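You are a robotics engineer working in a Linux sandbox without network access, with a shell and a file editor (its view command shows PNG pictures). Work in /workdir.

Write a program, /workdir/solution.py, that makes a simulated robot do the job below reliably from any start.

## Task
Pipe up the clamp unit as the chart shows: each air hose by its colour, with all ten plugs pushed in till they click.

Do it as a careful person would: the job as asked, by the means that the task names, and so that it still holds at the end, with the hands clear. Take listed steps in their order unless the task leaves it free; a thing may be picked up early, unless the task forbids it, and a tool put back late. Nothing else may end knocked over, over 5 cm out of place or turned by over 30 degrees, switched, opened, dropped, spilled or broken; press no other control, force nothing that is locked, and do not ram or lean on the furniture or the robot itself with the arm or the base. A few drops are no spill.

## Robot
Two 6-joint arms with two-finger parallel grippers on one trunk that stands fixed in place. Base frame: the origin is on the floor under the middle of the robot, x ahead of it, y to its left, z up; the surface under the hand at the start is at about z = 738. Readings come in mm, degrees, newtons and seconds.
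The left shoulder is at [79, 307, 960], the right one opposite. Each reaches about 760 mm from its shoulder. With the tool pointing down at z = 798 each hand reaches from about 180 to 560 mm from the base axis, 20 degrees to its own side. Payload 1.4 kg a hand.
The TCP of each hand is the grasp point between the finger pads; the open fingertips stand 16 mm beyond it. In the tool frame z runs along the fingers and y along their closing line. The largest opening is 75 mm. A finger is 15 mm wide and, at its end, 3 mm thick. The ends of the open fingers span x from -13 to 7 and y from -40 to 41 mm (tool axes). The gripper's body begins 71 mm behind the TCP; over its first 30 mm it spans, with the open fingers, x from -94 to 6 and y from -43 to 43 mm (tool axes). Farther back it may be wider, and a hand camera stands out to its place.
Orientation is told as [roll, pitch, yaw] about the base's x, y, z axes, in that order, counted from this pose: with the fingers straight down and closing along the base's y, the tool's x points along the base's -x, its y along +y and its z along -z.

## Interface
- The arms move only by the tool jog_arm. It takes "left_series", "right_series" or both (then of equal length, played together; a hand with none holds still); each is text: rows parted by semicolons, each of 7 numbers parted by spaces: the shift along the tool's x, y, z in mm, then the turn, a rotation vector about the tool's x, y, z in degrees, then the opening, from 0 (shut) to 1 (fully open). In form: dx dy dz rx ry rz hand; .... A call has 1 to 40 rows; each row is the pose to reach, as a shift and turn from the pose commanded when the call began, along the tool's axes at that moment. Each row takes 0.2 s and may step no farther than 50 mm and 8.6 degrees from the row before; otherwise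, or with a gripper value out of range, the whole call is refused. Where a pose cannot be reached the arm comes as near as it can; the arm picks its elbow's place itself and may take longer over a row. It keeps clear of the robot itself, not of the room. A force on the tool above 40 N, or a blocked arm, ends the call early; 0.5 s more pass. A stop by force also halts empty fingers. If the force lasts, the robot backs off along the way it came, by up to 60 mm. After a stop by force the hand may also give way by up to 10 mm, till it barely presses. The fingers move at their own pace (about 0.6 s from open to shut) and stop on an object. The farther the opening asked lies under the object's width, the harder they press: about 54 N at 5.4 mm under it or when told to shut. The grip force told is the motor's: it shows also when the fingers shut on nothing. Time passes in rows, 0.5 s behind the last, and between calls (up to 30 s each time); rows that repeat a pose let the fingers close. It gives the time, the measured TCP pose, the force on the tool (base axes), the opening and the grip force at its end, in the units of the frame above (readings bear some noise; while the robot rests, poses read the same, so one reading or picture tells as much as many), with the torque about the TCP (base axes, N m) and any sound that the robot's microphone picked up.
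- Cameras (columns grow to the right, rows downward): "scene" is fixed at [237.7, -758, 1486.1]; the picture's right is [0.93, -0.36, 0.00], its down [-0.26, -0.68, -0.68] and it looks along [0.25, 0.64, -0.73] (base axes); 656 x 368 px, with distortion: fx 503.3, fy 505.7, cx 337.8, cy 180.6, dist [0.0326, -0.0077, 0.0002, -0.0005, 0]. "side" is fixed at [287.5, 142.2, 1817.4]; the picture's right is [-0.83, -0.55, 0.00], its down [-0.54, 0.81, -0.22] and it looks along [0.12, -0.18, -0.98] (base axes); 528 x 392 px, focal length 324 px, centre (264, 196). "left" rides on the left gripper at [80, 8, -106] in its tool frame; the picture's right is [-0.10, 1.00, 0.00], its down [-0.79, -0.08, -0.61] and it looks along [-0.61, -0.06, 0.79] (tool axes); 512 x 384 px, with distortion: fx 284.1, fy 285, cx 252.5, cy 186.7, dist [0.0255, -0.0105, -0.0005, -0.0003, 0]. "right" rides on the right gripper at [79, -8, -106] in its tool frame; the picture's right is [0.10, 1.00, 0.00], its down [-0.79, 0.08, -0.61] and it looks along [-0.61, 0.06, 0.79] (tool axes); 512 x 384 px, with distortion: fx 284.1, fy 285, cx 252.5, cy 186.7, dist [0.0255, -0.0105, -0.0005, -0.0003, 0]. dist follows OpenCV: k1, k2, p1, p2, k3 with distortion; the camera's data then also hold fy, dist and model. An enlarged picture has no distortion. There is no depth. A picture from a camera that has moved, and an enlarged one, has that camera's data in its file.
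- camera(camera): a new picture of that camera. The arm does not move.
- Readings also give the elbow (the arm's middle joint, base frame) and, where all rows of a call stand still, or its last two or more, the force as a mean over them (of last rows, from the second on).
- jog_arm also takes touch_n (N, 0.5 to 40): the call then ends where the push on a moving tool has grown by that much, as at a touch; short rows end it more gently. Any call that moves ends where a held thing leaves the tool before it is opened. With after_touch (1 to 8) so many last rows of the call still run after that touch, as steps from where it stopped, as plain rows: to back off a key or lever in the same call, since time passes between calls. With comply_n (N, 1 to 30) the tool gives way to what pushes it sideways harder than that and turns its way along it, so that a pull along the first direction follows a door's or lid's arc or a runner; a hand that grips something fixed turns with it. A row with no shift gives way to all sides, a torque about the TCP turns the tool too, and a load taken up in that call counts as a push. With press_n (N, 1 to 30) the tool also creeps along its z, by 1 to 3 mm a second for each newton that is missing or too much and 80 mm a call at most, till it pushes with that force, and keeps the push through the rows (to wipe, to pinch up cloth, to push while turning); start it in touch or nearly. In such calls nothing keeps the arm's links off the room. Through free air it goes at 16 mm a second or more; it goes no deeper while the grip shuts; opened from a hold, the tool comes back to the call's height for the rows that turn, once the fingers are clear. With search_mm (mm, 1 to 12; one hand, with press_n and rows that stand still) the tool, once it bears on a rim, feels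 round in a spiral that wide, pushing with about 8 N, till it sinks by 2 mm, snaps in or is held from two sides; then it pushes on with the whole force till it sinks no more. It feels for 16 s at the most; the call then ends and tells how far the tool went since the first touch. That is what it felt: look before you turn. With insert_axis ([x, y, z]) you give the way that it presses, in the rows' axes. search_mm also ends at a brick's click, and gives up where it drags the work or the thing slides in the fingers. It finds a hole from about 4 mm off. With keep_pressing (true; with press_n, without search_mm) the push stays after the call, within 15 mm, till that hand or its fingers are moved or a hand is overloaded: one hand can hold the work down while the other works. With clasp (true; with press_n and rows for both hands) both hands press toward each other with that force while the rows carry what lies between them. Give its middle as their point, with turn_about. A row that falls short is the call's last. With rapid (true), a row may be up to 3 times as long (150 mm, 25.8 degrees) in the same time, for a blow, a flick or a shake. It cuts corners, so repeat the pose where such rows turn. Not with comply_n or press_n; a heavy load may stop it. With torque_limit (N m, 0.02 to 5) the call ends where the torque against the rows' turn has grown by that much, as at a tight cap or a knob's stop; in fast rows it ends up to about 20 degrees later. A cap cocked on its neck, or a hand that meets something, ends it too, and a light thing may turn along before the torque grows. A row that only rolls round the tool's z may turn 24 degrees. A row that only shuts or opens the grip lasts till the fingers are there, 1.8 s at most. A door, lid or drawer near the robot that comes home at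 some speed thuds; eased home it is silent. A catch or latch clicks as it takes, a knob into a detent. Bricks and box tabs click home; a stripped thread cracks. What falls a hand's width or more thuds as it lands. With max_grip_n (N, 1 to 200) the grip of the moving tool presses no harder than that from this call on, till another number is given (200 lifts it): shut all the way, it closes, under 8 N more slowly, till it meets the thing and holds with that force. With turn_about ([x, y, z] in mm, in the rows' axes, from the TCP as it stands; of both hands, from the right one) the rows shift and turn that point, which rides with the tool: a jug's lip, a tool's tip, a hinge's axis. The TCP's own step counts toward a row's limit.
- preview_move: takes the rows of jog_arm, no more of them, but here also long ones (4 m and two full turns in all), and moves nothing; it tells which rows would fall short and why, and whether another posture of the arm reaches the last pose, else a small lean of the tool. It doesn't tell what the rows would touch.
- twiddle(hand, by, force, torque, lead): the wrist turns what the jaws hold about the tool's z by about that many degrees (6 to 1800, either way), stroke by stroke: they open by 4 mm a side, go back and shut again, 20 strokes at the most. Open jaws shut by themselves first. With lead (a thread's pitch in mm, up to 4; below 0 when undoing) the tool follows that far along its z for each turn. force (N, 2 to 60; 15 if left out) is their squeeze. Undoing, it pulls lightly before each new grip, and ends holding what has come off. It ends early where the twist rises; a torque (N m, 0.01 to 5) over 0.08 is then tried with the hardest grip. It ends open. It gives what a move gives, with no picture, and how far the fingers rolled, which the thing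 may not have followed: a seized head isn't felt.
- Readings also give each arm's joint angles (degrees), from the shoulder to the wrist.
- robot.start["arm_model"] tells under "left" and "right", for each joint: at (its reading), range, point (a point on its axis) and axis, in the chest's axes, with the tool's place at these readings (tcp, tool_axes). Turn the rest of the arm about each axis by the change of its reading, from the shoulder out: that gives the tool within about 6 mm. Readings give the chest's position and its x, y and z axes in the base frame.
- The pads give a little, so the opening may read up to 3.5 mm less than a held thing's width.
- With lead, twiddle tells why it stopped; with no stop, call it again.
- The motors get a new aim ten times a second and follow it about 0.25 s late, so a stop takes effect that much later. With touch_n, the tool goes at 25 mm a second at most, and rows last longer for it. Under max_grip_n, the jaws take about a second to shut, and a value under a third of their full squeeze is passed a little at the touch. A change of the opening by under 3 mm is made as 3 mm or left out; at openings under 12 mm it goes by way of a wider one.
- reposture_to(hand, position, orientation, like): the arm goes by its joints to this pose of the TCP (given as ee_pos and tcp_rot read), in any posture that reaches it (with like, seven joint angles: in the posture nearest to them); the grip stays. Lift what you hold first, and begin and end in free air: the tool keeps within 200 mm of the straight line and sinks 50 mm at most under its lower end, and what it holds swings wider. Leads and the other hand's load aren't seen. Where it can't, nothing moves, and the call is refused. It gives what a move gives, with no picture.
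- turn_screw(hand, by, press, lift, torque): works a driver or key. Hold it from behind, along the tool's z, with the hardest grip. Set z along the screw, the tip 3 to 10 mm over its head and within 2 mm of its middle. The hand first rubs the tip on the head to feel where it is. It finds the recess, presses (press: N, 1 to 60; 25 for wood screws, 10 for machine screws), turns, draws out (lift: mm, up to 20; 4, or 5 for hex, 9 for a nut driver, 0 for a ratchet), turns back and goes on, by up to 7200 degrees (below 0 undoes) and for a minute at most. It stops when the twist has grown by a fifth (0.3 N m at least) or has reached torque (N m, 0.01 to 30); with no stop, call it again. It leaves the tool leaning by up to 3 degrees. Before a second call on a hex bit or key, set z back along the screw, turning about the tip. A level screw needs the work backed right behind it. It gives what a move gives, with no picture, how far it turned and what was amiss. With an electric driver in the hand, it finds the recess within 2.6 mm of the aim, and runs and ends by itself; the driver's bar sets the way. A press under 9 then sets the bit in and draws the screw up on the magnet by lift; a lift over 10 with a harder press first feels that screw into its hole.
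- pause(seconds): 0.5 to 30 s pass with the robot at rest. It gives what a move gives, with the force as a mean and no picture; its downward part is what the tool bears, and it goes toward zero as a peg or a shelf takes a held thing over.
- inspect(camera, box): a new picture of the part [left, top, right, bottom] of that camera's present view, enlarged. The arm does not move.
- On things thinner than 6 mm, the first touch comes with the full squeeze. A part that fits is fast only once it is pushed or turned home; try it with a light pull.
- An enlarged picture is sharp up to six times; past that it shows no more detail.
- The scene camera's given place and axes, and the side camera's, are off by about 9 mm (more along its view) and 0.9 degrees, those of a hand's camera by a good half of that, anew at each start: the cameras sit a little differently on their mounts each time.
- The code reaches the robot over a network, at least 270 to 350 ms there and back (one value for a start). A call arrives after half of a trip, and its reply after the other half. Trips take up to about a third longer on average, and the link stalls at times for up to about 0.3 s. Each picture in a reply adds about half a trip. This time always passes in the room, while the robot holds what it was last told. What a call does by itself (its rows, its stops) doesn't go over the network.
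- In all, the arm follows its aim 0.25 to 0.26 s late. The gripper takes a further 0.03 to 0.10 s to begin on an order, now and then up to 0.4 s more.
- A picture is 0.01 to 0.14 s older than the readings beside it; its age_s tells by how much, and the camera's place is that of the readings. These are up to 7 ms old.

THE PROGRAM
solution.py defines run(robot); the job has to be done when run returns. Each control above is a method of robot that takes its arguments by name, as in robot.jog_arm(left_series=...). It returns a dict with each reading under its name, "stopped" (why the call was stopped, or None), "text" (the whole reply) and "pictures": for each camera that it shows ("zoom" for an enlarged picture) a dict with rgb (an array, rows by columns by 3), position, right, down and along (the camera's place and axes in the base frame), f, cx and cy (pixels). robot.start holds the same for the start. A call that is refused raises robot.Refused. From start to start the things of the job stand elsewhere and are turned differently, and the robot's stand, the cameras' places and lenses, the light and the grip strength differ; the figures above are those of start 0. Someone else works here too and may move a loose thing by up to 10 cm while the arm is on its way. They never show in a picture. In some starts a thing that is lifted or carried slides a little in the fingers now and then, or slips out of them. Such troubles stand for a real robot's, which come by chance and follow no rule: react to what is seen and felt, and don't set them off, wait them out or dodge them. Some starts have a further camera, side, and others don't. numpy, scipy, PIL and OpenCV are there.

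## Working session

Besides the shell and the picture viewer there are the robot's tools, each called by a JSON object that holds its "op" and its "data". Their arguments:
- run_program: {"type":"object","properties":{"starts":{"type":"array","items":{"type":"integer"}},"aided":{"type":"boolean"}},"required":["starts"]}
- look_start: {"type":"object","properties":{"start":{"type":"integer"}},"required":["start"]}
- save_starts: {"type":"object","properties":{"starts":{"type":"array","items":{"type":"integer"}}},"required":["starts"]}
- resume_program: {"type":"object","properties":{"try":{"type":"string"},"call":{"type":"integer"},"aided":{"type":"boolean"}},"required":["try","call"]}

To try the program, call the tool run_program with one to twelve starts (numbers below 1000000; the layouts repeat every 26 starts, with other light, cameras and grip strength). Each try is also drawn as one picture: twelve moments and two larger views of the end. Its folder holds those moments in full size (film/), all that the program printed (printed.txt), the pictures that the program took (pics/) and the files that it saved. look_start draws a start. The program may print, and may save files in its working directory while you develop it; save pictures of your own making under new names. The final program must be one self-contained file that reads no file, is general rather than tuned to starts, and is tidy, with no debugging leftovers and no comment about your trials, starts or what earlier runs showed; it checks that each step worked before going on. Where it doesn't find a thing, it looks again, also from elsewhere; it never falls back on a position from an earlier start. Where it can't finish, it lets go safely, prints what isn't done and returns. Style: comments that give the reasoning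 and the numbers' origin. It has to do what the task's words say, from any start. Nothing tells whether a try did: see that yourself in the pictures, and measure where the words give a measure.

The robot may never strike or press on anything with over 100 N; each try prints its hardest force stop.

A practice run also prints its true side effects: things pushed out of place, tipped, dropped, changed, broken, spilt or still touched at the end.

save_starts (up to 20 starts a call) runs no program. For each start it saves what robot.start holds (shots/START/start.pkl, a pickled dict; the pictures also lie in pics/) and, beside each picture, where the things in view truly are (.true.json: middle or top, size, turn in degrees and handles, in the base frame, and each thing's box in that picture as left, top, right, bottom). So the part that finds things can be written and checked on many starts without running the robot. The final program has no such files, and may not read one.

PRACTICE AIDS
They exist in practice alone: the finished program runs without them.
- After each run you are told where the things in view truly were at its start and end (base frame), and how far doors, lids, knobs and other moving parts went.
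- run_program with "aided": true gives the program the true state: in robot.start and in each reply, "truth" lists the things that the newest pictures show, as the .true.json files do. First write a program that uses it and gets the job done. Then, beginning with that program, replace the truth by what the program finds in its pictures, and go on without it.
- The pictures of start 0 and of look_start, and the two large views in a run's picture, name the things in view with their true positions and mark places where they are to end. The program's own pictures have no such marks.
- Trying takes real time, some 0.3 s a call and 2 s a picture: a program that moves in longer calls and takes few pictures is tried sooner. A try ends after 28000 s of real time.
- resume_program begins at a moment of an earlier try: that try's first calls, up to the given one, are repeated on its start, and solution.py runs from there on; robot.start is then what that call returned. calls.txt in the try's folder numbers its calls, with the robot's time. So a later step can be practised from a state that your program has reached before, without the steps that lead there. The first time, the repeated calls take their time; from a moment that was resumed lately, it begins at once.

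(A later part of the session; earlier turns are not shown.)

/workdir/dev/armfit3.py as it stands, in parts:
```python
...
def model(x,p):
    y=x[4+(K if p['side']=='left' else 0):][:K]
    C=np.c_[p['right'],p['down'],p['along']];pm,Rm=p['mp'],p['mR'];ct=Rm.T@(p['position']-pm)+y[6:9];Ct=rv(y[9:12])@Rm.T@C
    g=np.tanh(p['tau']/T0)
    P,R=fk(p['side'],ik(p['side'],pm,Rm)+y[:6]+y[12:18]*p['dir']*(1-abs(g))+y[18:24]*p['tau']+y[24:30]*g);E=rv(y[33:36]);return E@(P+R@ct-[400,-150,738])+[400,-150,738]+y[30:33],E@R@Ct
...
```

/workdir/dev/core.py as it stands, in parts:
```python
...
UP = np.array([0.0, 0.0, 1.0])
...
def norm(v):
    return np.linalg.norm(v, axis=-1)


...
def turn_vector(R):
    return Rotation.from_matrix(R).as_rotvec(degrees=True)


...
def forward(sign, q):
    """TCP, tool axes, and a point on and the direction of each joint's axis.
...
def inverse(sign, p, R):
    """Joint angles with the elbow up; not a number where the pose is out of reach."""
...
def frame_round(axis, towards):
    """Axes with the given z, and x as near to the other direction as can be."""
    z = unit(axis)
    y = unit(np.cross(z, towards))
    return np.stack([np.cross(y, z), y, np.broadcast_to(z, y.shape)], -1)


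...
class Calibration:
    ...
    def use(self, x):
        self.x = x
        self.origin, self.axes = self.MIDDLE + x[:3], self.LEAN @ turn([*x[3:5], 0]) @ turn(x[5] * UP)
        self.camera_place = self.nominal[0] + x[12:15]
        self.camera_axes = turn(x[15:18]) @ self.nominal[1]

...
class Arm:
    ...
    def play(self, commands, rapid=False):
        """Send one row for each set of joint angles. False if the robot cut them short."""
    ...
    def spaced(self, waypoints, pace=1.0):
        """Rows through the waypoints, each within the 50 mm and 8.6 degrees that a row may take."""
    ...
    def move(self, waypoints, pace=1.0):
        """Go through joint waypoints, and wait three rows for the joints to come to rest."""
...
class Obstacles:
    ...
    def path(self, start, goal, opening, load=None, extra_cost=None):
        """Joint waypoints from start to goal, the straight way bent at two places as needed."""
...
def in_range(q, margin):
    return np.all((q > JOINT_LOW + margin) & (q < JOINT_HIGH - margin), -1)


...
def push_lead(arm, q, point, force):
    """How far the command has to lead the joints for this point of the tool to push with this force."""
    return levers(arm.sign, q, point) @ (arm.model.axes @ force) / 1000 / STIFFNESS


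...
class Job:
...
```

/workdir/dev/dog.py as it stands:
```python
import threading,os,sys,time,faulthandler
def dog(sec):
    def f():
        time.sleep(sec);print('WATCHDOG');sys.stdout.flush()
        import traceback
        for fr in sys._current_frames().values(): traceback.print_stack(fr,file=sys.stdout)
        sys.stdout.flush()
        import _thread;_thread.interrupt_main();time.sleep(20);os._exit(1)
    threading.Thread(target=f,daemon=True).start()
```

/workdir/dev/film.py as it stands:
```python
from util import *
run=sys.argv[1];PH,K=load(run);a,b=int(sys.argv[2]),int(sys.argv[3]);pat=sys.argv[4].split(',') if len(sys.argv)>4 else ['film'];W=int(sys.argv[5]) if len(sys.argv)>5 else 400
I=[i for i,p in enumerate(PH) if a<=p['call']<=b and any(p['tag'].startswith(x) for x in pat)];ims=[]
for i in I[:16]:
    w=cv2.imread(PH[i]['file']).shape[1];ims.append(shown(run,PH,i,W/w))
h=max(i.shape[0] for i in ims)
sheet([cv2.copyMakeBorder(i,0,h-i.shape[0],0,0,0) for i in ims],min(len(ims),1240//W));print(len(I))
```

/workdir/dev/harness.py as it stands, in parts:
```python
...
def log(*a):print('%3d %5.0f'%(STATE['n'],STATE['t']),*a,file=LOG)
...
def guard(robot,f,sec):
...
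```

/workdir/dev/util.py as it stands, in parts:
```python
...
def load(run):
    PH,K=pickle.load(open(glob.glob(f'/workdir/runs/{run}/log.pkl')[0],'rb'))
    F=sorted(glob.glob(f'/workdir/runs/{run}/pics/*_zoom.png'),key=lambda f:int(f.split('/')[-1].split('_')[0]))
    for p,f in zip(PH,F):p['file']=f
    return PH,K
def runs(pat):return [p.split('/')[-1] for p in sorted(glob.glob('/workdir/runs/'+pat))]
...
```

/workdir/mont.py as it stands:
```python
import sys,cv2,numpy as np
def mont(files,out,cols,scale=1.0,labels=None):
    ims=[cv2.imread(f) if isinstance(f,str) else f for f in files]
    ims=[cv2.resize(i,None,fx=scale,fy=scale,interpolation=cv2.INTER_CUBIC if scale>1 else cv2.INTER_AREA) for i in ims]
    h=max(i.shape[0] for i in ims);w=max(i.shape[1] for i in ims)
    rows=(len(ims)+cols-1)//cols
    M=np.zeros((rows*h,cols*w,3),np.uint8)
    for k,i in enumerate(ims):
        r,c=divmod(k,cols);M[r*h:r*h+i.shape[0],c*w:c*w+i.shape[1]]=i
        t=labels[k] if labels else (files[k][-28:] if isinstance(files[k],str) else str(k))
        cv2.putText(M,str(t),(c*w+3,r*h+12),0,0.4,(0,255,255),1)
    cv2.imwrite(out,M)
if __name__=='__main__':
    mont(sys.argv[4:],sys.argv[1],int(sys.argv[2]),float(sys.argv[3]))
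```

View /workdir/v/a.png

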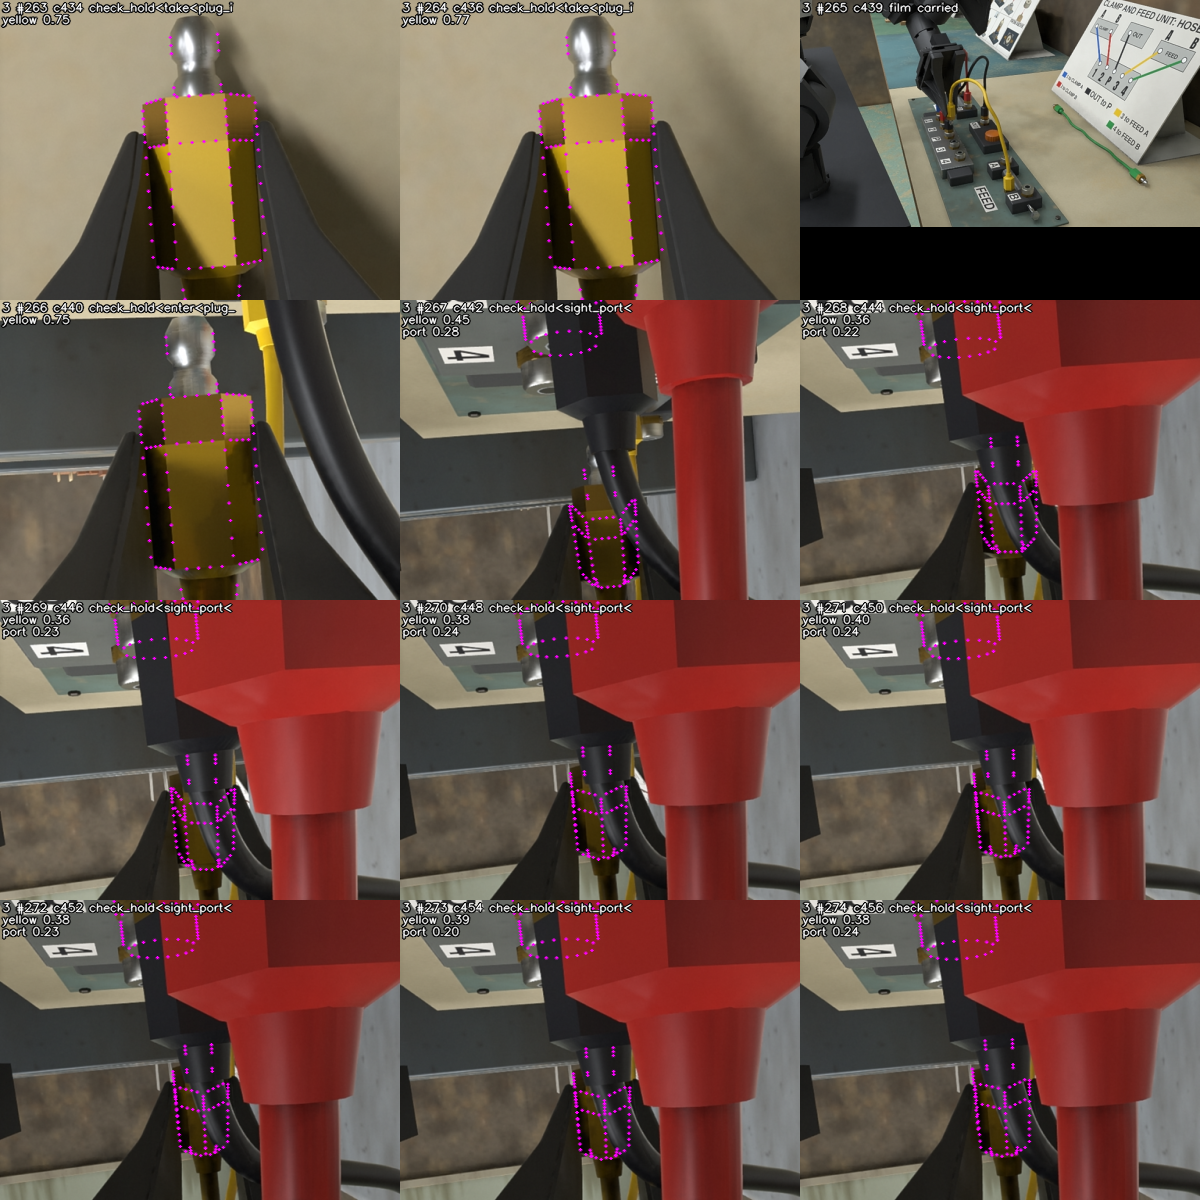

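```bash
cd /workdir && grep "##" runs/028_start12/trace.txt | cut -c1-200; awk '$1>=283 && $1<=304' runs/028_start12/trace.txt | cut -c1-200;  awk '$1>=378 && $1<=440' runs/028_start12/trace.txt | cut -c1-200
```

```text
 69   106 ## black hose drawn nearer, left arm
 89   141 ## red hose drawn nearer, right arm
118   173 ## yellow hose drawn nearer, left arm
156   211 ## yellow hose to 3, left arm
216   308 ## yellow hose to FEED A, right arm
261   380 ## red hose to 2, right arm
299   464 ##   !call 299 jog_arm {'stopped': 'stopped in row 6 (right hand): the arm was blocked; the commanded pose is now the measured one'}
304   472 ## the red plug did not click in port 2
328   500 ## red hose to 2, right arm
381   584 ## red hose to CLAMP B, left arm
402   628 ## the red plug is not seen where it was
417   638 ## red hose to CLAMP B, left arm
426   659 ## the fingers do not get round the red plug
441   670 ## red hose to CLAMP B, left arm
450   692 ## the fingers do not get round the red plug
465   702 ## red hose to CLAMP B, left arm
474   724 ## the fingers do not get round the red plug
489   734 ## red hose to CLAMP B, left arm
494   750 ## the fingers do not get round the red plug
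509   761 ## red hose to CLAMP B, left arm
518   785 ## the fingers do not get round the red plug
533   796 ## red hose to CLAMP B, left arm
542   820 ## the fingers do not get round the red plug
550   831 ##                                ~^^^^^^^^^^
550   831 ## seated 3 sim 831 cpu 83 real 1000 pics 363
284   434    hold #192 [-7.7 -0.5  0. ] slant 70.2 y 0.8 s0.66 w14.3
285   439    move enter<plug_in<step 1 r [ 52.  43. 113. -49. 100.   5.] [-17.  30.  72.] err [-2.2 -3.  -3.8]
286   439    hold #193 [-7.5 -0.5 -0. ] slant 70.7 y 0.7 s0.69 w14.3
286   439    port [-24.3 -33.  -42.7] f0.92 TIP [19.7 32.1 47.4] lean [ 1.6 -0.2] F [-0.3 -0.3  2.4]
287   442    creep [ 0.   1.8  0.  -4.7  0.   1.2] err [-1.1 -1.7 -3.5]
288   442    hold #194 [-7.4 -0.5 -0. ] slant 70.7 y 0.6 s0.71 w14.3
288   442    port [-28.5 -34.9 -39.3] f0.89 TIP [28.4 36.1 40.9] lean [-0.2 -1.9] F [-1.8 -1.1  2.9]
289   445    creep [ 0.   0.   0.  -1.2  0.   0. ] err [-0.8 -1.4 -2.4]
290   445    hold #195 [-7.4 -0.5 -0. ] slant 70.7 y 0.6 s0.68 w14.3
290   445    port [-29.4 -35.1 -40.7] f0.89 TIP [30.3 36.2 44.3] lean [-0.6 -1.9] F [-0.3 -0.7 -0.3]
291   449    creep [ 0.   0.   0.  -0.8  0.   0. ] err [-0.4 -1.2 -2.3]
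292   449    hold #196 [-7.4 -0.5 -0. ] slant 70.9 y 0.6 s0.68 w14.3
292   449    port [-29.8 -35.2 -41.4] f0.85 TIP [31.1 35.9 45.6] lean [-0.5 -2. ] F [-1.4 -0.7 -0.5]
293   452    creep [0.  0.7 0.  0.  0.  0. ] err [ 0.5 -0.6  0.1]
294   454    press 4 True F [0.8 0.3 5.8] tip z -5.4 lean 2.1
295   454    hold #197 [-7.4 -0.5 -0. ] slant 70.8 y 0.5 s0.68 w14.3
295   454    port [-27.9 -35.1 -35.5] f0.77 TIP [25.9 35.8 30. ] lean [ 0.4 -2.1] F [ 0.7 -0.2  5.8]
296   457    press 8 True F [1.2 0.8 8.4] tip z -10.1 lean 2.6
297   459    press 12 True F [ 1.9  1.2 11.1] tip z -16.0 lean 3.0
298   461    press 16 True F [ 3.   2.  18.2] tip z -21.5 lean 3.7
299   464 ##   !call 299 jog_arm {'stopped': 'stopped in row 6 (right hand): the arm was blocked; the commanded pose is now the measured one'}
300   465    press 20 False F [ 1.5  0.9 -1.2] tip z -7.9 lean 2.0
301   465    hold #198 [-8.  -0.5 -0.1] slant 66.5 y 0.6 s0.65 w14.3
301   465    port [-29.9 -35.1 -30.1] f0.68 TIP [30.6 37.5 22.7] lean [-4.4 -1.8] F [ 1.7 -0.3 -1.2]
302   468    press 8 True F [0.9 2.  9.5] tip z -13.9 lean 2.3
303   470    press 2 True F [4.5 3.4 2.6] tip z -10.0 lean 2.1
304   472    press 0 True F [ 2.5  1.6 -0.7] tip z -7.6 lean 1.9
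304   472 ## the red plug did not click in port 2
380   584  survey red ['p[201.5 183.8  16.2] tilt 56 az 36 s0.92']
381   584  choose cost 12 short 0.0 [  -2.   53.   90.   -3.   66. -104.] [201. 184.  16.]
381   584 ## red hose to CLAMP B, left arm
382   599    move go<approach<plug_in 1 l [  -3.   45.   95.   -1.   65. -105.] [180. 201.  67.] err [10.4 -1.4 12.3]
383   599    look #247 p[201.7 180.9  16. ] tilt 56 az 36 s0.91 in tool [-34.5  16.3 -25.8]
384   602    move go<approach<plug_in 1 l [  -3.   45.   95.   -1.   65. -105.] [183. 201.  70.] err [13.3  1.7 15.7]
385   602    look #248 p[201.6 181.1  16.1] tilt 56 az 36 s0.90 in tool [-34.9  21.4 -25.3]
386   604    move go<approach<plug_in 1 l [  -3.   45.   95.   -1.   65. -105.] [184. 201.  71.] err [14.4  1.8 16.8]
387   604    look #249 p[201.4 181.4  15.9] tilt 57 az 36 s0.86 in tool [-35.2  23.4 -25.2]
388   608    move approach<plug_in<step 1 l [  -2.   50.   91.   -2.   67. -104.] [197. 195.  50.] err [12.   2.4 12.8]
390   608    look #251 p[201.8 181.3  15.8] tilt 56 az 36 s0.77 in tool [-17.5  17.8  -8.3]
391   612    creep [ 0.   3.2  0.  -2.1 -2.4 -0.5] err [6.7 1.7 8.1]
392   612    look #252 p[205.2 179.2  15.5] tilt 57 az 35 s0.91 in tool [-7.1  6.7 -1.3]
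393   615    creep [ 0.   1.1  0.  -0.5 -1.3  0. ] err [6.8 0.7 7.6]
394   615    look #253 p[210.4 173.3  15.6] tilt 56 az 32 s0.90 in tool [-8.9  5.1 -0.4]
395   618    creep [ 0.   1.2  0.  -0.9 -2.1 -0.3] err [ 9.5  0.6 10.6]
396   618    look #254 p[215.  166.4  15.7] tilt 56 az 31 s0.88 in tool [-10.3   9.3   0.8]
397   621    creep [ 0.   1.2  0.   0.  -2.4  0. ] err [13.4  0.9 14.4]
398   621    look #255 p[219.1 156.2  15.2] tilt 58 az 29 s0.67 in tool [-14.8  15.    3.1]
399   625    creep [ 0.   1.5  0.   0.8 -3.6  0. ] err [12.8  0.6 17.3]
400   625    look #256 p[215.5 153.7  11.3] tilt 69 az 28 s0.50 in tool [-11.1  24.9   7.1]
401   628    creep [0.6 0.  3.1 0.  1.3 0.2] err [17.7  2.5 20.2]
402   628 ## the red plug is not seen where it was
404   633    move let_go<plug_in<step 1 l [  -4.   51.   81.    5.   55. -107.] [226. 190.  98.] err [9.8 2.6 7.7]
405   638    move go<park<survey 1 l [-12. -26. 111.  63.  90.   0.] [-170.  257.  298.] err [6.3 1.7 8.5]
416   638  survey red ['p[218.5 155.6  16.6] tilt 54 az 25 s0.91']
417   638  choose cost 14 short 0.0 [  -2.   58.   82.    1.   56. -107.] [218. 156.  17.]
417   638 ## red hose to CLAMP B, left arm
418   651    move go<approach<plug_in 1 l [  -4.   51.   87.    2.   55. -109.] [201. 182.  63.] err [12.5  1.5 10.9]
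419   651    look #270 p[218.3 152.4  16.8] tilt 55 az 24 s0.90 in tool [-35.1  16.2 -23.1]
420   653    move go<approach<plug_in 1 l [  -3.   51.   87.    2.   56. -109.] [202. 178.  65.] err [14.3  1.5 12.9]
421   653    look #271 p[218.7 152.6  17.7] tilt 55 az 25 s0.89 in tool [-32.5  18.7 -23.8]
422   656    move go<approach<plug_in 1 l [  -3.   51.   88.    2.   56. -109.] [201. 179.  63.] err [12.6  1.4 10.2]
423   656    look #272 p[218.7 152.9  18.1] tilt 55 az 24 s0.89 in tool [-31.7  16.2 -23.8]
424   659    move approach<plug_in<step 1 l [  -2.   55.   82.    2.   57. -108.] [217. 170.  52.] err [14.   2.  14.6]
426   659    look #274 p[218.1 152.9  16.3] tilt 55 az 25 s0.72 in tool [-17.6  22.2  -8.7]
426   659 ## the fingers do not get round the red plug
428   664    move let_go<plug_in<step 1 l [  -5.   48.   83.    5.   55. -110.] [219. 193. 108.] err [11.7  2.6  6.2]
429   670    move go<park<survey 1 l [-11. -26. 111.  64.  91.   1.] [-170.  254.  300.] err [ 6.6 -0.9 10.8]
440   670  survey red ['p[218.5 155.5  16.6] tilt 54 az 24 s0.90']
```

```bash
cd /workdir/dev && python3 film.py 028_start12 378 440 "film,look_c" 300
```

```text
18
```

View /workdir/v/a.png

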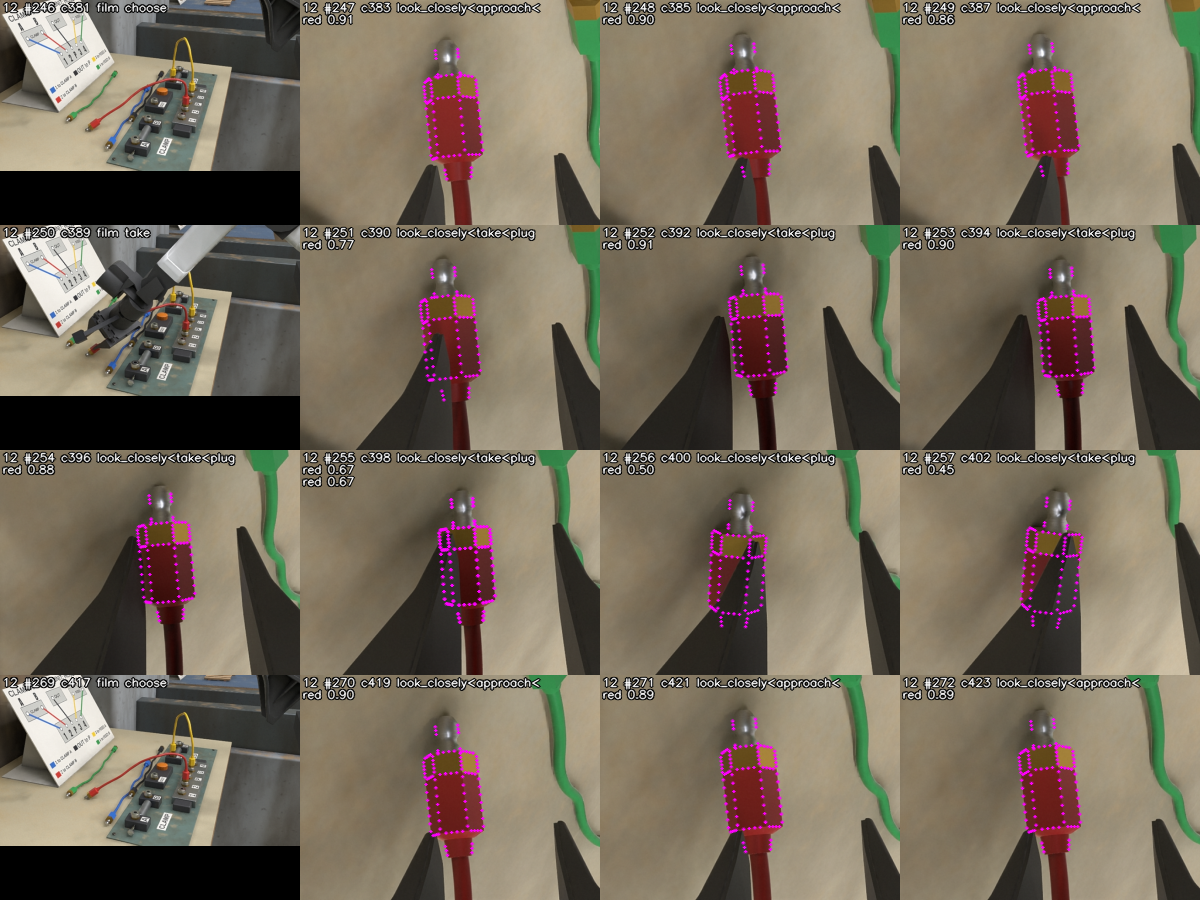

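```bash
cd /workdir && grep " move .* l \[" runs/028_start12/trace.txt | cut -c1-150 | head -40; sed -n '70,73p;119,122p' runs/028_start12/calls.txt | cut -c1-400
```

```text
  3     4    move go<park<prepare 1 l [-12. -26. 111.  65.  90.   0.] [-78. 344. 304.] err [-0.5 -2.7  6.8]
  9    16    move go<search_unit<calibrate 1 l [  51.   16.   72.   82.  118. -110.] [-73.  18. 343.] err [-1.9  2.3 -1.4]
 11    20    move go<calibrate<prepare 1 l [  10.   -9.  130.   31.   80. -108.] [-51. 161. 194.] err [ 0.9 -0.7  4. ]
 13    23    move go<calibrate<prepare 1 l [   5.   32.   78.   68.   57. -110.] [ 30. 113. 171.] err [-1.1 -0.4  0.2]
 15    27    move go<calibrate<prepare 1 l [ 74.  33. 114.  15. 147. -76.] [-139. -107.  130.] err [ 1.5 -2.8  1.3]
 17    30    move go<calibrate<prepare 1 l [ 74.  63.  56.  75. 148. -38.] [-131. -160.  134.] err [-0.6 -2.4  2.3]
 19    37    move go<calibrate<prepare 1 l [21. 53. 55. 66. 70. 63.] [ 23. -53. 131.] err [ 1.2  3.  -2.6]
 21    40    move go<calibrate<prepare 1 l [ 44.  10. 110.  40. 116.  74.] [-97. -28. 173.] err [ 2.  -0.3  3.9]
 23    46    move go<calibrate<prepare 1 l [-25.  16. 124.  36.  44. 110.] [-38. 208. 158.] err [ 1.4 -0.8 -2.3]
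 26    57    move go<calibrate<prepare 3 l [  48.   32.  160.  -57.  133. -110.] [-90.  90.  74.] err [-0.   1.2 -2.1]
 28    63    move go<park<prepare 1 l [-11. -26. 112.  65.  90.   0.] [-179.  252.  293.] err [-2.7 -3.7  3.7]
 70   127    move go<fetch<step 1 l [ 30.  69.  45.  36.  92. -87.] [171. -71.  51.] err [-2.  -1.5  1.6]
 71   130    move fetch<step<work 1 l [ 30.  73.  45.  31.  91. -87.] [174. -70.  14.] err [ 2.2 -5.1 16.4]
 72   136    move fetch<step<work 8 l [ 31.  66.  45.  47.  92. -87.] [137. -64.  63.] err [5.9 5.4 2.5]
 73   141    move go<park<survey 1 l [-11. -26. 111.  65.  90.   0.] [-177.  253.  296.] err [-0.7 -2.2  6.5]
119   194    move go<fetch<step 1 l [ 4. 70. 45. 29. 87. 85.] [249. 106.  50.] err [-1.1 -0.5  1.1]
120   198    move fetch<step<work 1 l [ 4. 74. 46. 23. 87. 85.] [256. 108.  18.] err [ 8.3  0.4 23.6]
122   208    move fetch<step<work 8 l [ 3. 65. 44. 64. 89. 84.] [135. 128.  61.] err [ 1.1 -4.9 -0. ]
123   211    move go<park<survey 1 l [-12. -26. 112.  66.  90.  -0.] [-180.  257.  296.] err [-3.4  1.8  6.3]
157   240    move go<approach<plug_in 1 l [  5.  71.  44.  55. 121. -89.] [163. 281.  56.] err [ 0.9  2.4 -3. ]
159   243    move approach<plug_in<step 1 l [  5.  74.  43.  53. 122. -90.] [169. 283.  40.] err [1.5 0.1 4.3]
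172   262    move take<plug_in<step 1 l [  4.  72.  40.  58. 122. -90.] [166. 290.  65.] err [-3.3  0.4 -6. ]
174   270    move go<carry<plug_in 1 l [ 46.  60.  32.  82. 138.  51.] [ 14. -80. 184.] err [-4.5 -2.6 -2.6]
175   273    move go<carry<plug_in 1 l [ 48.  33. 106.  11. 142.  53.] [-16. -53.  98.] err [-2.6 -2.  -5.3]
178   278    move enter<plug_in<step 1 l [ 48.  36. 108.   6. 142.  53.] [-15. -51.  75.] err [-1.3 -0.6 -0.6]
193   304    move let_go<plug_in<step 1 l [ 53.  34. 108.  15. 143.  57.] [-49. -62.  82.] err [-2.9  1.2 -3.7]
194   308    move go<park<survey 1 l [-12. -26. 112.  65.  90.   0.] [-177.  252.  294.] err [-0.4 -2.8  4.2]
382   599    move go<approach<plug_in 1 l [  -3.   45.   95.   -1.   65. -105.] [180. 201.  67.] err [10.4 -1.4 12.3]
384   602    move go<approach<plug_in 1 l [  -3.   45.   95.   -1.   65. -105.] [183. 201.  70.] err [13.3  1.7 15.7]
386   604    move go<approach<plug_in 1 l [  -3.   45.   95.   -1.   65. -105.] [184. 201.  71.] err [14.4  1.8 16.8]
388   608    move approach<plug_in<step 1 l [  -2.   50.   91.   -2.   67. -104.] [197. 195.  50.] err [12.   2.4 12.8]
404   633    move let_go<plug_in<step 1 l [  -4.   51.   81.    5.   55. -107.] [226. 190.  98.] err [9.8 2.6 7.7]
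405   638    move go<park<survey 1 l [-12. -26. 111.  63.  90.   0.] [-170.  257.  298.] err [6.3 1.7 8.5]
418   651    move go<approach<plug_in 1 l [  -4.   51.   87.    2.   55. -109.] [201. 182.  63.] err [12.5  1.5 10.9]
420   653    move go<approach<plug_in 1 l [  -3.   51.   87.    2.   56. -109.] [202. 178.  65.] err [14.3  1.5 12.9]
422   656    move go<approach<plug_in 1 l [  -3.   51.   88.    2.   56. -109.] [201. 179.  63.] err [12.6  1.4 10.2]
424   659    move approach<plug_in<step 1 l [  -2.   55.   82.    2.   57. -108.] [217. 170.  52.] err [14.   2.  14.6]
428   664    move let_go<plug_in<step 1 l [  -5.   48.   83.    5.   55. -110.] [219. 193. 108.] err [11.7  2.6  6.2]
429   670    move go<park<survey 1 l [-11. -26. 111.  64.  91.   1.] [-170.  254.  300.] err [ 6.6 -0.9 10.8]
442   682    move go<approach<plug_in 1 l [  -4.   50.   92.   -6.   54. -104.] [199. 182.  61.] err [13.2  2.7 11.1]
70 127.0 s jog_arm
71 130.0 s jog_arm
72 136.2 s jog_arm
73 141.0 s jog_arm
119 194.5 s jog_arm
120 197.5 s jog_arm
121 206.4 s jog_arm
122 207.6 s jog_arm
```

```bash
cd /workdir && for s in 3 12; do grep " move go<park" runs/028_start$s/trace.txt | cut -c1-150; done
```

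```text
  3     4    move go<park<prepare 1 l [-12. -27. 112.  65.  90.   0.] [-79. 346. 304.] err [-1.6 -0.5  6.9]
  4     7    move go<park<prepare 1 r [-12. -27. 112.  65.  90.  -0.] [ -80. -347.  304.] err [-2.2 -1.   7.1]
 27    59    move go<park<prepare 1 r [-12. -26. 112.  65.  90.   0.] [ -17. -261.  306.] err [-1.   0.6  5.9]
 46   104    move go<park<prepare 1 l [-12. -26. 112.  65.  90.   0.] [-110.  426.  298.] err [-0.1 -0.3  4.7]
 92   148    move go<park<search 1 r [-12. -26. 111.  65.  90.   0.] [ -17. -263.  307.] err [-1.2 -1.5  7.1]
 96   157    move go<park<search 1 l [-12. -26. 111.  66.  90.   0.] [-112.  425.  300.] err [-2.1 -1.   6.5]
104   170    move go<park<search 1 r [-12. -26. 111.  66.  90.  -0.] [ -18. -263.  307.] err [-2.8 -1.3  7.6]
110   180    move go<park<approach 1 l [-12. -26. 112.  65.  90.  -0.] [-110.  427.  298.] err [-0.7  1.   4.2]
149   257    move go<park<survey 1 r [-12. -26. 112.  65.  90.  -1.] [ -18. -262.  303.] err [-2.7 -0.8  3.6]
207   337    move go<park<survey 1 l [-12. -26. 112.  65.  90.  -0.] [-112.  425.  298.] err [-2.4 -0.8  4.4]
260   424    move go<park<survey 3 r [-13. -26. 112.  65.  89.  -1.] [ -18. -264.  306.] err [-2.2 -2.2  6.4]
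304   491    move go<park<survey 1 l [-12. -27. 113.  65.  90.  -0.] [-114.  424.  296.] err [-4.3 -1.6  2.6]
348   569    move go<park<survey 3 r [-12. -27. 112.  65.  91.  -0.] [ -19. -265.  305.] err [-3.3 -3.7  5.4]
391   635    move go<park<survey 1 l [-12. -26. 112.  66.  90.  -1.] [-114.  425.  297.] err [-3.9 -0.9  3.6]
403   660    move go<park<survey 1 r [-12. -27. 111.  64.  90.   0.] [ -12. -262.  311.] err [ 3.6 -0.4 11. ]
  3     4    move go<park<prepare 1 l [-12. -26. 111.  65.  90.   0.] [-78. 344. 304.] err [-0.5 -2.7  6.8]
  4     7    move go<park<prepare 1 r [-12. -27. 112.  65.  90.  -0.] [ -80. -345.  303.] err [-2.8  1.3  6. ]
 28    63    move go<park<prepare 1 l [-11. -26. 112.  65.  90.   0.] [-179.  252.  293.] err [-2.7 -3.7  3.7]
 47   106    move go<park<prepare 1 r [-12. -26. 112.  65.  90.   0.] [-190. -434.  288.] err [-0.3  0.5  3.5]
 73   141    move go<park<survey 1 l [-11. -26. 111.  65.  90.   0.] [-177.  253.  296.] err [-0.7 -2.2  6.5]
 93   173    move go<park<survey 1 r [-12. -26. 112.  65.  90.   0.] [-191. -435.  287.] err [-1.9 -0.6  1.7]
123   211    move go<park<survey 1 l [-12. -26. 112.  66.  90.  -0.] [-180.  257.  296.] err [-3.4  1.8  6.3]
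194   308    move go<park<survey 1 l [-12. -26. 112.  65.  90.   0.] [-177.  252.  294.] err [-0.4 -2.8  4.2]
247   380    move go<park<survey 1 r [-12. -26. 112.  65.  90.  -0.] [-189. -435.  290.] err [-0.1  0.3  4.6]
311   500    move go<park<survey 3 r [-12. -26. 112.  65.  90.   0.] [-189. -434.  291.] err [0.  0.8 6.5]
364   584    move go<park<survey 3 r [-12. -26. 112.  65.  90.  -0.] [-189. -436.  291.] err [ 0.5 -1.1  6.4]
405   638    move go<park<survey 1 l [-12. -26. 111.  63.  90.   0.] [-170.  257.  298.] err [6.3 1.7 8.5]
429   670    move go<park<survey 1 l [-11. -26. 111.  64.  91.   1.] [-170.  254.  300.] err [ 6.6 -0.9 10.8]
453   702    move go<park<survey 1 l [-11. -26. 111.  64.  91.   1.] [-170.  254.  298.] err [ 6.2 -0.9  9. ]
477   734    move go<park<survey 1 l [-11. -26. 111.  63.  91.   1.] [-169.  253.  297.] err [ 7.4 -1.7  8. ]
497   761    move go<park<survey 1 l [-11. -26. 111.  64.  91.   2.] [-171.  252.  298.] err [ 4.8 -3.2  9. ]
521   796    move go<park<survey 1 l [-12. -26. 112.  63.  90.   0.] [-171.  256.  297.] err [5.4 0.5 7.1]
545   831    move go<park<survey 1 l [-11. -26. 111.  63.  90.   1.] [-169.  255.  298.] err [ 6.9 -0.2  8.3]
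```

```bash
cd /workdir/dev && cat > /tmp/t.py <<'E'
from util import *
for run in runs('02[3-8]_*'):
    try:PH,K=load(run)
    except Exception as e:continue
    C=K.get('calls',[]);last=None
    for i,c in enumerate(C):
        if c['tag'].startswith('press'):
            s=1 if c['side']=='right' else -1
            q=C[i-1]['q'];cmd=c['cmd'][-1];p,R=forward(s,q)[:2];pc,Rc=forward(s,cmd)[:2]
            d=norm(pc-p)
            if d>105:print(run,c['n'],'q',q.round(),'lead',(cmd-q).round(),'d %.0f rot %.0f'%(d,norm(turn_vector(R.T@Rc))),'F',c['F'],len(c['cmd']))
E
PYTHONPATH=. python3 /tmp/t.py; grep -h "blocked" ../runs/*/trace.txt ../runs/*/printed.txt | cut -c1-200 | sort | uniq | head
```

```text
  !call 299 jog_arm {'stopped': 'stopped in row 6 (right hand): the arm was blocked; the commanded pose is now the measured one'}
299   464 ##   !call 299 jog_arm {'stopped': 'stopped in row 6 (right hand): the arm was blocked; the commanded pose is now the measured one'}Traceback (most recent call last):
  File "/tmp/t.py", line 1, in <module>
    from util import *
  File "/workdir/dev/util.py", line 1, in <module>
    from core import *
  File "/workdir/dev/core.py", line 13, in <module>
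    import cv2
ModuleNotFoundError: No module named 'cv2'
```

```bash
cd /workdir && awk '$1>=262 && $1<=284' runs/028_start12/trace.txt | cut -c1-170; grep -n "snap" runs/028_*/trace.txt | cut -c1-100; awk '$1>=112 && $1<=150' runs/028_start0/trace.txt | grep -v " port " | cut -c1-170
```

```text
262   396    move go<approach<plug_in 3 r [ 29.  69.  47.  51. 126. -60.] [ 130. -263.   62.] err [-1.6  2.9  2.7]
263   396    look #181 p[ 154.7 -281.2    7.1] tilt 90 az -89 s0.86 in tool [-48.7  -1.5 -13.4]
264   399    move approach<plug_in<step 1 r [ 27.  73.  43.  50. 126. -62.] [ 143. -271.   44.] err [2.  0.8 5.4]
266   399    look #183 p[ 157.  -284.2    7.2] tilt 90 az -89 s0.87 in tool [-27.7  -3.2  -8.1]
267   403    creep [-1.   2.4  0.  -3.2  0.  -0.4] err [3.7 4.9 6.7]
268   403    look #184 p[ 157.3 -284.1    7. ] tilt 90 az -89 s0.83 in tool [-11.5  -5.5  -4.6]
269   406    creep [-0.9  0.   0.   1.1 -2.4  0.4] err [-0.9 -0.3  1.5]
270   406    look #185 p[ 157.7 -283.9    8.1] tilt 90 az -90 s0.84 in tool [-8.6  1.4  0.6]
271   409    creep [-0.2  0.   0.  -0.6 -0.6  0. ] err [ 0.8 -3.8  1.4]
272   409    look #186 p[ 157.2 -279.8    8.2] tilt 90 az -89 s0.83 in tool [-7.5 -1.3  8.3]
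273   412    creep [ 0.7  0.   0.   0.  -0.6 -0.3] err [2.9 0.9 4.2]
274   412    look #187 p[ 157.5 -280.     8.1] tilt 90 az -89 s0.87 in tool [-9.7 -4.  -0.4]
275   415    creep [-0.4  0.   0.   0.7 -1.6  0.3] err [1.2 0.5 1.1]
276   415    look #188 p[ 157.6 -279.8    8.4] tilt 90 az -89 s0.89 in tool [-7.7 -1.1  0.1]
278   417    hold #189 [-7.7 -0.4 -0. ] slant 67.7 y 1.1 s0.68 w14.3
279   421    move take<plug_in<step 1 r [ 25.  72.  37.  56. 122. -63.] [ 150. -279.   69.] err [-0.4 -1.1 -5.1]
280   421    hold #190 [-7.7 -0.4 -0. ] slant 67.9 y 1.2 s0.66 w14.3
281   431    move go<carry<plug_in 3 r [50. 54. 46. 37. 96.  8.] [ 13.  62. 171.] err [ -5.7   0.4 -21.6]
282   434    move go<carry<plug_in 1 r [ 52.  38. 111. -39. 100.   6.] [-19.  29.  97.] err [-4.2 -4.1 -7. ]
284   434    hold #192 [-7.7 -0.5  0. ] slant 70.2 y 0.8 s0.66 w14.3
runs/028_start0/trace.txt:68:103   189   !call 103 jog_arm {'heard': 'snap'}
runs/028_start12/trace.txt:81:187   293   !call 187 jog_arm {'heard': 'snap'}
runs/028_start12/trace.txt:116:240   364   !call 240 jog_arm {'heard': 'snap'}
runs/028_start12/trace.txt:210:357   567   !call 357 jog_arm {'heard': 'snap'}
runs/028_start3/trace.txt:72:142   241   !call 142 jog_arm {'heard': 'snap'}
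runs/028_start3/trace.txt:110:200   322   !call 200 jog_arm {'heard': 'snap'}
runs/028_start3/trace.txt:153:253   408   !call 253 jog_arm {'heard': 'snap'}
runs/028_start3/trace.txt:188:297   476   !call 297 jog_arm {'heard': 'snap'}
runs/028_start3/trace.txt:224:341   552   !call 341 jog_arm {'heard': 'snap'}
runs/028_start3/trace.txt:259:384   620   !call 384 jog_arm {'heard': 'snap'}
```

```bash
cd /workdir/dev && cp /tmp/t.py t.py && python3 t.py; awk '$1>=86 && $1<=110' ../runs/028_start0/trace.txt | grep -v " port " | cut -c1-170
```

```text
028_start0 99 q [ 41.  44.  99.  54. 146. 109.] lead [  0.   8.   4.  -8. -20.   0.] d 107 rot 20 F [ 2.1  1.4 30.8] 4
028_start0 100 q [ 41.  45.  99.  54. 145. 109.] lead [  0.   9.   4. -10. -23.   1.] d 119 rot 23 F [ 0.1 -2.7 35.8] 4
028_start0 101 q [ 41.  45.  99.  54. 145. 109.] lead [  0.  10.   4. -11. -25.   1.] d 131 rot 26 F [ 2.1  1.  39.9] 4
028_start12 187 q [ 48.  38. 108.   4. 141.  50.] lead [  0.   6.   4.   9. -11.   1.] d 113 rot 21 F [ 0.7 -0.1 16.9] 5
028_start12 240 q [ 16.  70.  43.  64.  34. -93.] lead [ 0.  7.  4.  3. 12.  1.] d 112 rot 18 F [-0.2  1.1 15.5] 5
028_start12 296 q [ 52.  46. 113. -52. 100.   7.] lead [ 0.  5.  3. 11. -1. -0.] d 115 rot 19 F [1.2 0.8 8.4] 6
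028_start12 297 q [ 52.  46. 113. -52. 100.   7.] lead [ 0.  6.  4. 17. -1. -0.] d 160 rot 27 F [ 1.9  1.2 11.1] 6
028_start12 298 q [ 52.  47. 113. -52.  99.   7.] lead [ 0.  8.  5. 22. -2. -0.] d 204 rot 35 F [ 3.   2.  18.2] 6
028_start12 300 q [ 52.  47. 113. -52.  99.   7.] lead [ 0.  9.  6. 27. -2. -1.] d 246 rot 43 F [ 1.5  0.9 -1.2] 6
028_start12 302 q [ 52.  47. 113. -54. 100.   6.] lead [ 0.  5.  3. 12. -1. -0.] d 115 rot 19 F [0.9 2.  9.5] 10
028_start12 356 q [ 61.  57.  73.   9. 140.  44.] lead [ 0.  6.  4.  9. -7. -0.] d 121 rot 20 F [ 2.   0.6 14.2] 6
028_start12 357 q [ 61.  57.  74.   9. 140.  44.] lead [ 0.  8.  5. 11. -9. -0.] d 153 rot 26 F [ 2.   0.4 15.9] 5
028_start3 199 q [ 38.  37. 115. -23.  62. -18.] lead [ 0.  6.  4. 12.  4. -0.] d 123 rot 22 F [ 1.5 -0.9 12.7] 6
028_start3 200 q [ 39.  37. 115. -23.  62. -18.] lead [ 0.  7.  4. 16.  5. -0.] d 155 rot 28 F [ 1.1 -1.6 14.5] 6
028_start3 297 q [ 26.  29. 128. -23.  53. -30.] lead [ 0.  6.  4. 14.  6.  0.] d 130 rot 25 F [ 1.5 -1.3 15.8] 5
 86   158    hold #51 [-0.1  0.6 -1.6] slant 58.8 y 0.4 s0.69 w16.8
 87   162    creep [0.  0.  0.  0.  0.  0.8] err [-0.4 -1.1  0.4]
 88   162    hold #52 [-0.2  0.6 -1.6] slant 58.6 y 0.4 s0.67 w16.8
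 89   166    creep [ 0.   0.   0.   0.  -0.2  1.5] err [ 0.  -0.3 -0. ]
 90   166    hold #53 [-0.1  0.7 -1.6] slant 58.6 y 0.4 s0.67 w16.8
 91   169    creep [0.  1.6 0.  0.  0.  0. ] err [0.9 0.6 2.1]
 92   171    press 4 True F [-0.5 -0.5  4.8] tip z -4.7 lean 3.3
 93   171    hold #54 [-0.3  0.6 -1.6] slant 58.6 y 0.4 s0.68 w16.8
 94   174    press 8 True F [0.7 0.4 8.3] tip z -9.1 lean 3.3
 95   175    press 12 True F [ 0.7 -1.2 13.4] tip z -10.9 lean 3.2
 96   177    press 16 True F [ 0.6  0.4 19.1] tip z -12.3 lean 3.2
 97   179    press 20 True F [ 1.3  0.9 22.3] tip z -13.1 lean 3.1
 98   181    press 24 True F [ 1.3  0.5 26.7] tip z -15.7 lean 2.8
 99   182    press 28 True F [ 2.1  1.4 30.8] tip z -18.7 lean 2.4
100   184    press 32 True F [ 0.1 -2.7 35.8] tip z -19.9 lean 2.3
101   186    press 36 True F [ 2.1  1.  39.9] tip z -20.4 lean 2.3
102   186    hold #55 [-0.3  0.6 -1.5] slant 58.5 y 0.5 s0.68 w16.8
103   189   !call 103 jog_arm {'heard': 'snap'}
103   189    press 14 True F [-0.7  1.7 18.6] tip z -15.3 lean 2.9
104   191    press 4 True F [-1.1  0.3  6.9] tip z -13.9 lean 3.0
105   193    press 0 True F [-1.1  1.5  0.9] tip z -12.7 lean 2.8
106   196    move put_back<plug_in<step 1 r [ 41.  44.  97.  55. 144. 108.] [-7.  9. 61.] err [  0.3   1.4 -37.6]
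107   205 ##   !call 107 jog_arm {'stopped': 'stopped in row 40 (right hand): the force on the tool passed its limit at 40 N (the readings are from after the stop); the c
108   206    move go<put_back<plug_in 3 r [ 29.  61.  59.  79. 101. -18.] [ 1.  4. 67.] err [-154.2  169.1    8.7]
109   208 ## .py", line 1641, in run
109   208 ## seated 0 sim 208 cpu 14 real 223 pics 56
```

```bash
cd /workdir && cat > solution.py <<'E'
import sys;sys.path.insert(0,'/workdir/dev')
import harness,core
from core import *
from harness import log
def main(robot,keep):
    job=Job(robot);arm=job.arms[1];arm.opening=0
    arm.model.use(np.zeros(18))
    def pose(az,pitch,z):
        d=np.array([np.cos(np.radians(az))*np.cos(np.radians(pitch)),np.sin(np.radians(az))*np.cos(np.radians(pitch)),-np.sin(np.radians(pitch))])
        for f in(1,-1):
            R=frame_round(d,f*np.cross(UP,d));q=inverse(1,np.array([560,-330,z])-16*d,R)
            if in_range(q,3):return q
    tip=np.array([0,0,16.])
    def aim(F):
        lead=push_lead(arm,arm.q,tip,-F*UP);return arm.q+lead
    def rep(t,a,q,ok):
        p,R=forward(1,q)[:2];pc,Rc=forward(1,a)[:2]
        log(t,ok,'q',q.round(),'lead',(a-q),'d %.0f rot %.0f'%(norm(pc-p),norm(turn_vector(R.T@Rc))),'F',arm.force)
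    for az,pitch in((0,33),(50,33),(0,55)):
        def down():
            arm.move([pose(az,pitch,830)],.5);arm.move([pose(az,pitch,725)],.2)
        down()
        for F in [4,10]+list(range(14,37,1+(az>0))):
            q=arm.q.copy();a=aim(F);ok=arm.play(arm.spaced([a],.4)+3*[a]);rep('hold %d'%F,a,q,ok)
            if not ok:break
        if az or pitch>40:continue
        for hold in(0,1,2):
            down();a=aim(4);arm.play(arm.spaced([a],.4)+3*[a]);b=aim(12);arm.play(arm.spaced([b],.4)+3*[b])
            for F in(20,24,28,32,38,45):
                q=arm.q.copy();a=aim(F);r=arm.spaced([a]);rows=r+hold*[a]+r[::-1][1:]+[b,b]
                try:ok=arm.play(rows)
                except robot.Refused:break
                rep('jab%d %d'%(hold,F),a,q,ok)
                if not ok:break
def run(robot):harness.guard(robot,main,500)
E
```

```text
(no output)
```

{"op": "run_program", "data": {"starts": [0]}}

```text
start 0: the program ran to its end; ended at 174 s after 80 calls; force stops 0; side effects: ah black hose b is still touched; picture: runs/029_start0/film.png
truly, at the start (base frame, mm): black air hose middle [561.0, -183.0, 742.0]; black hose plug middle [564.0, -17.0, 746.0], turned -11.0 degrees; black hose plug middle [557.0, -349.0, 746.0], turned -14.0 degrees; blue air hose middle [587.0, -89.0, 742.0]; blue hose plug middle [581.0, 77.0, 746.0], turned -7.0 degrees; blue hose plug middle [592.0, -255.0, 746.0], turned -8.0 degrees; red air hose middle [614.0, -315.0, 742.0]; red hose plug middle [622.0, -149.0, 746.0], turned -13.0 degrees; red hose plug middle [604.0, -481.0, 746.0], turned -14.0 degrees; yellow air hose middle [654.0, -103.0, 742.0]; yellow hose plug middle [649.0, 63.0, 746.0], turned -4.0 degrees; yellow hose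 plug middle [658.0, -269.0, 746.0], turned -7.0 degrees; green air hose middle [697.0, -121.0, 742.0]; green hose plug middle [689.0, 45.0, 746.0], turned -7.0 degrees; green hose plug middle [705.0, -287.0, 746.0], turned -11.0 degrees; bronze element middle [523.0, 357.0, 759.0], turned -93.0 degrees
truly, at the end (base frame, mm): black air hose middle [565.0, -182.0, 745.0]; black hose plug middle [573.0, -16.0, 746.0], turned 179.0 degrees; black hose plug middle [557.0, -348.0, 746.0], turned -5.0 degrees; blue air hose middle [587.0, -89.0, 742.0]; blue hose plug middle [581.0, 77.0, 746.0], turned 2.0 degrees; blue hose plug middle [592.0, -255.0, 746.0], turned 2.0 degrees; red air hose middle [614.0, -315.0, 742.0]; red hose plug middle [622.0, -149.0, 746.0], turned -13.0 degrees; red hose plug middle [604.0, -481.0, 746.0], turned -14.0 degrees; yellow air hose middle [654.0, -103.0, 742.0]; yellow hose plug middle [649.0, 63.0, 746.0], turned -4.0 degrees; yellow hose plug middle [658.0, -269.0, 746.0], turned -7.0 degrees; green air hose middle [697.0, -121.0, 742.0]; green hose plug middle [689.0, 45.0, 746.0], turned -7.0 degrees; green hose plug middle [705.0, -287.0, 746.0], turned -11.0 degrees; bronze element middle [523.0, 357.0, 759.0], turned -93.0 degrees
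seated 0 sim 173 cpu 0 real 151 pics 0
```

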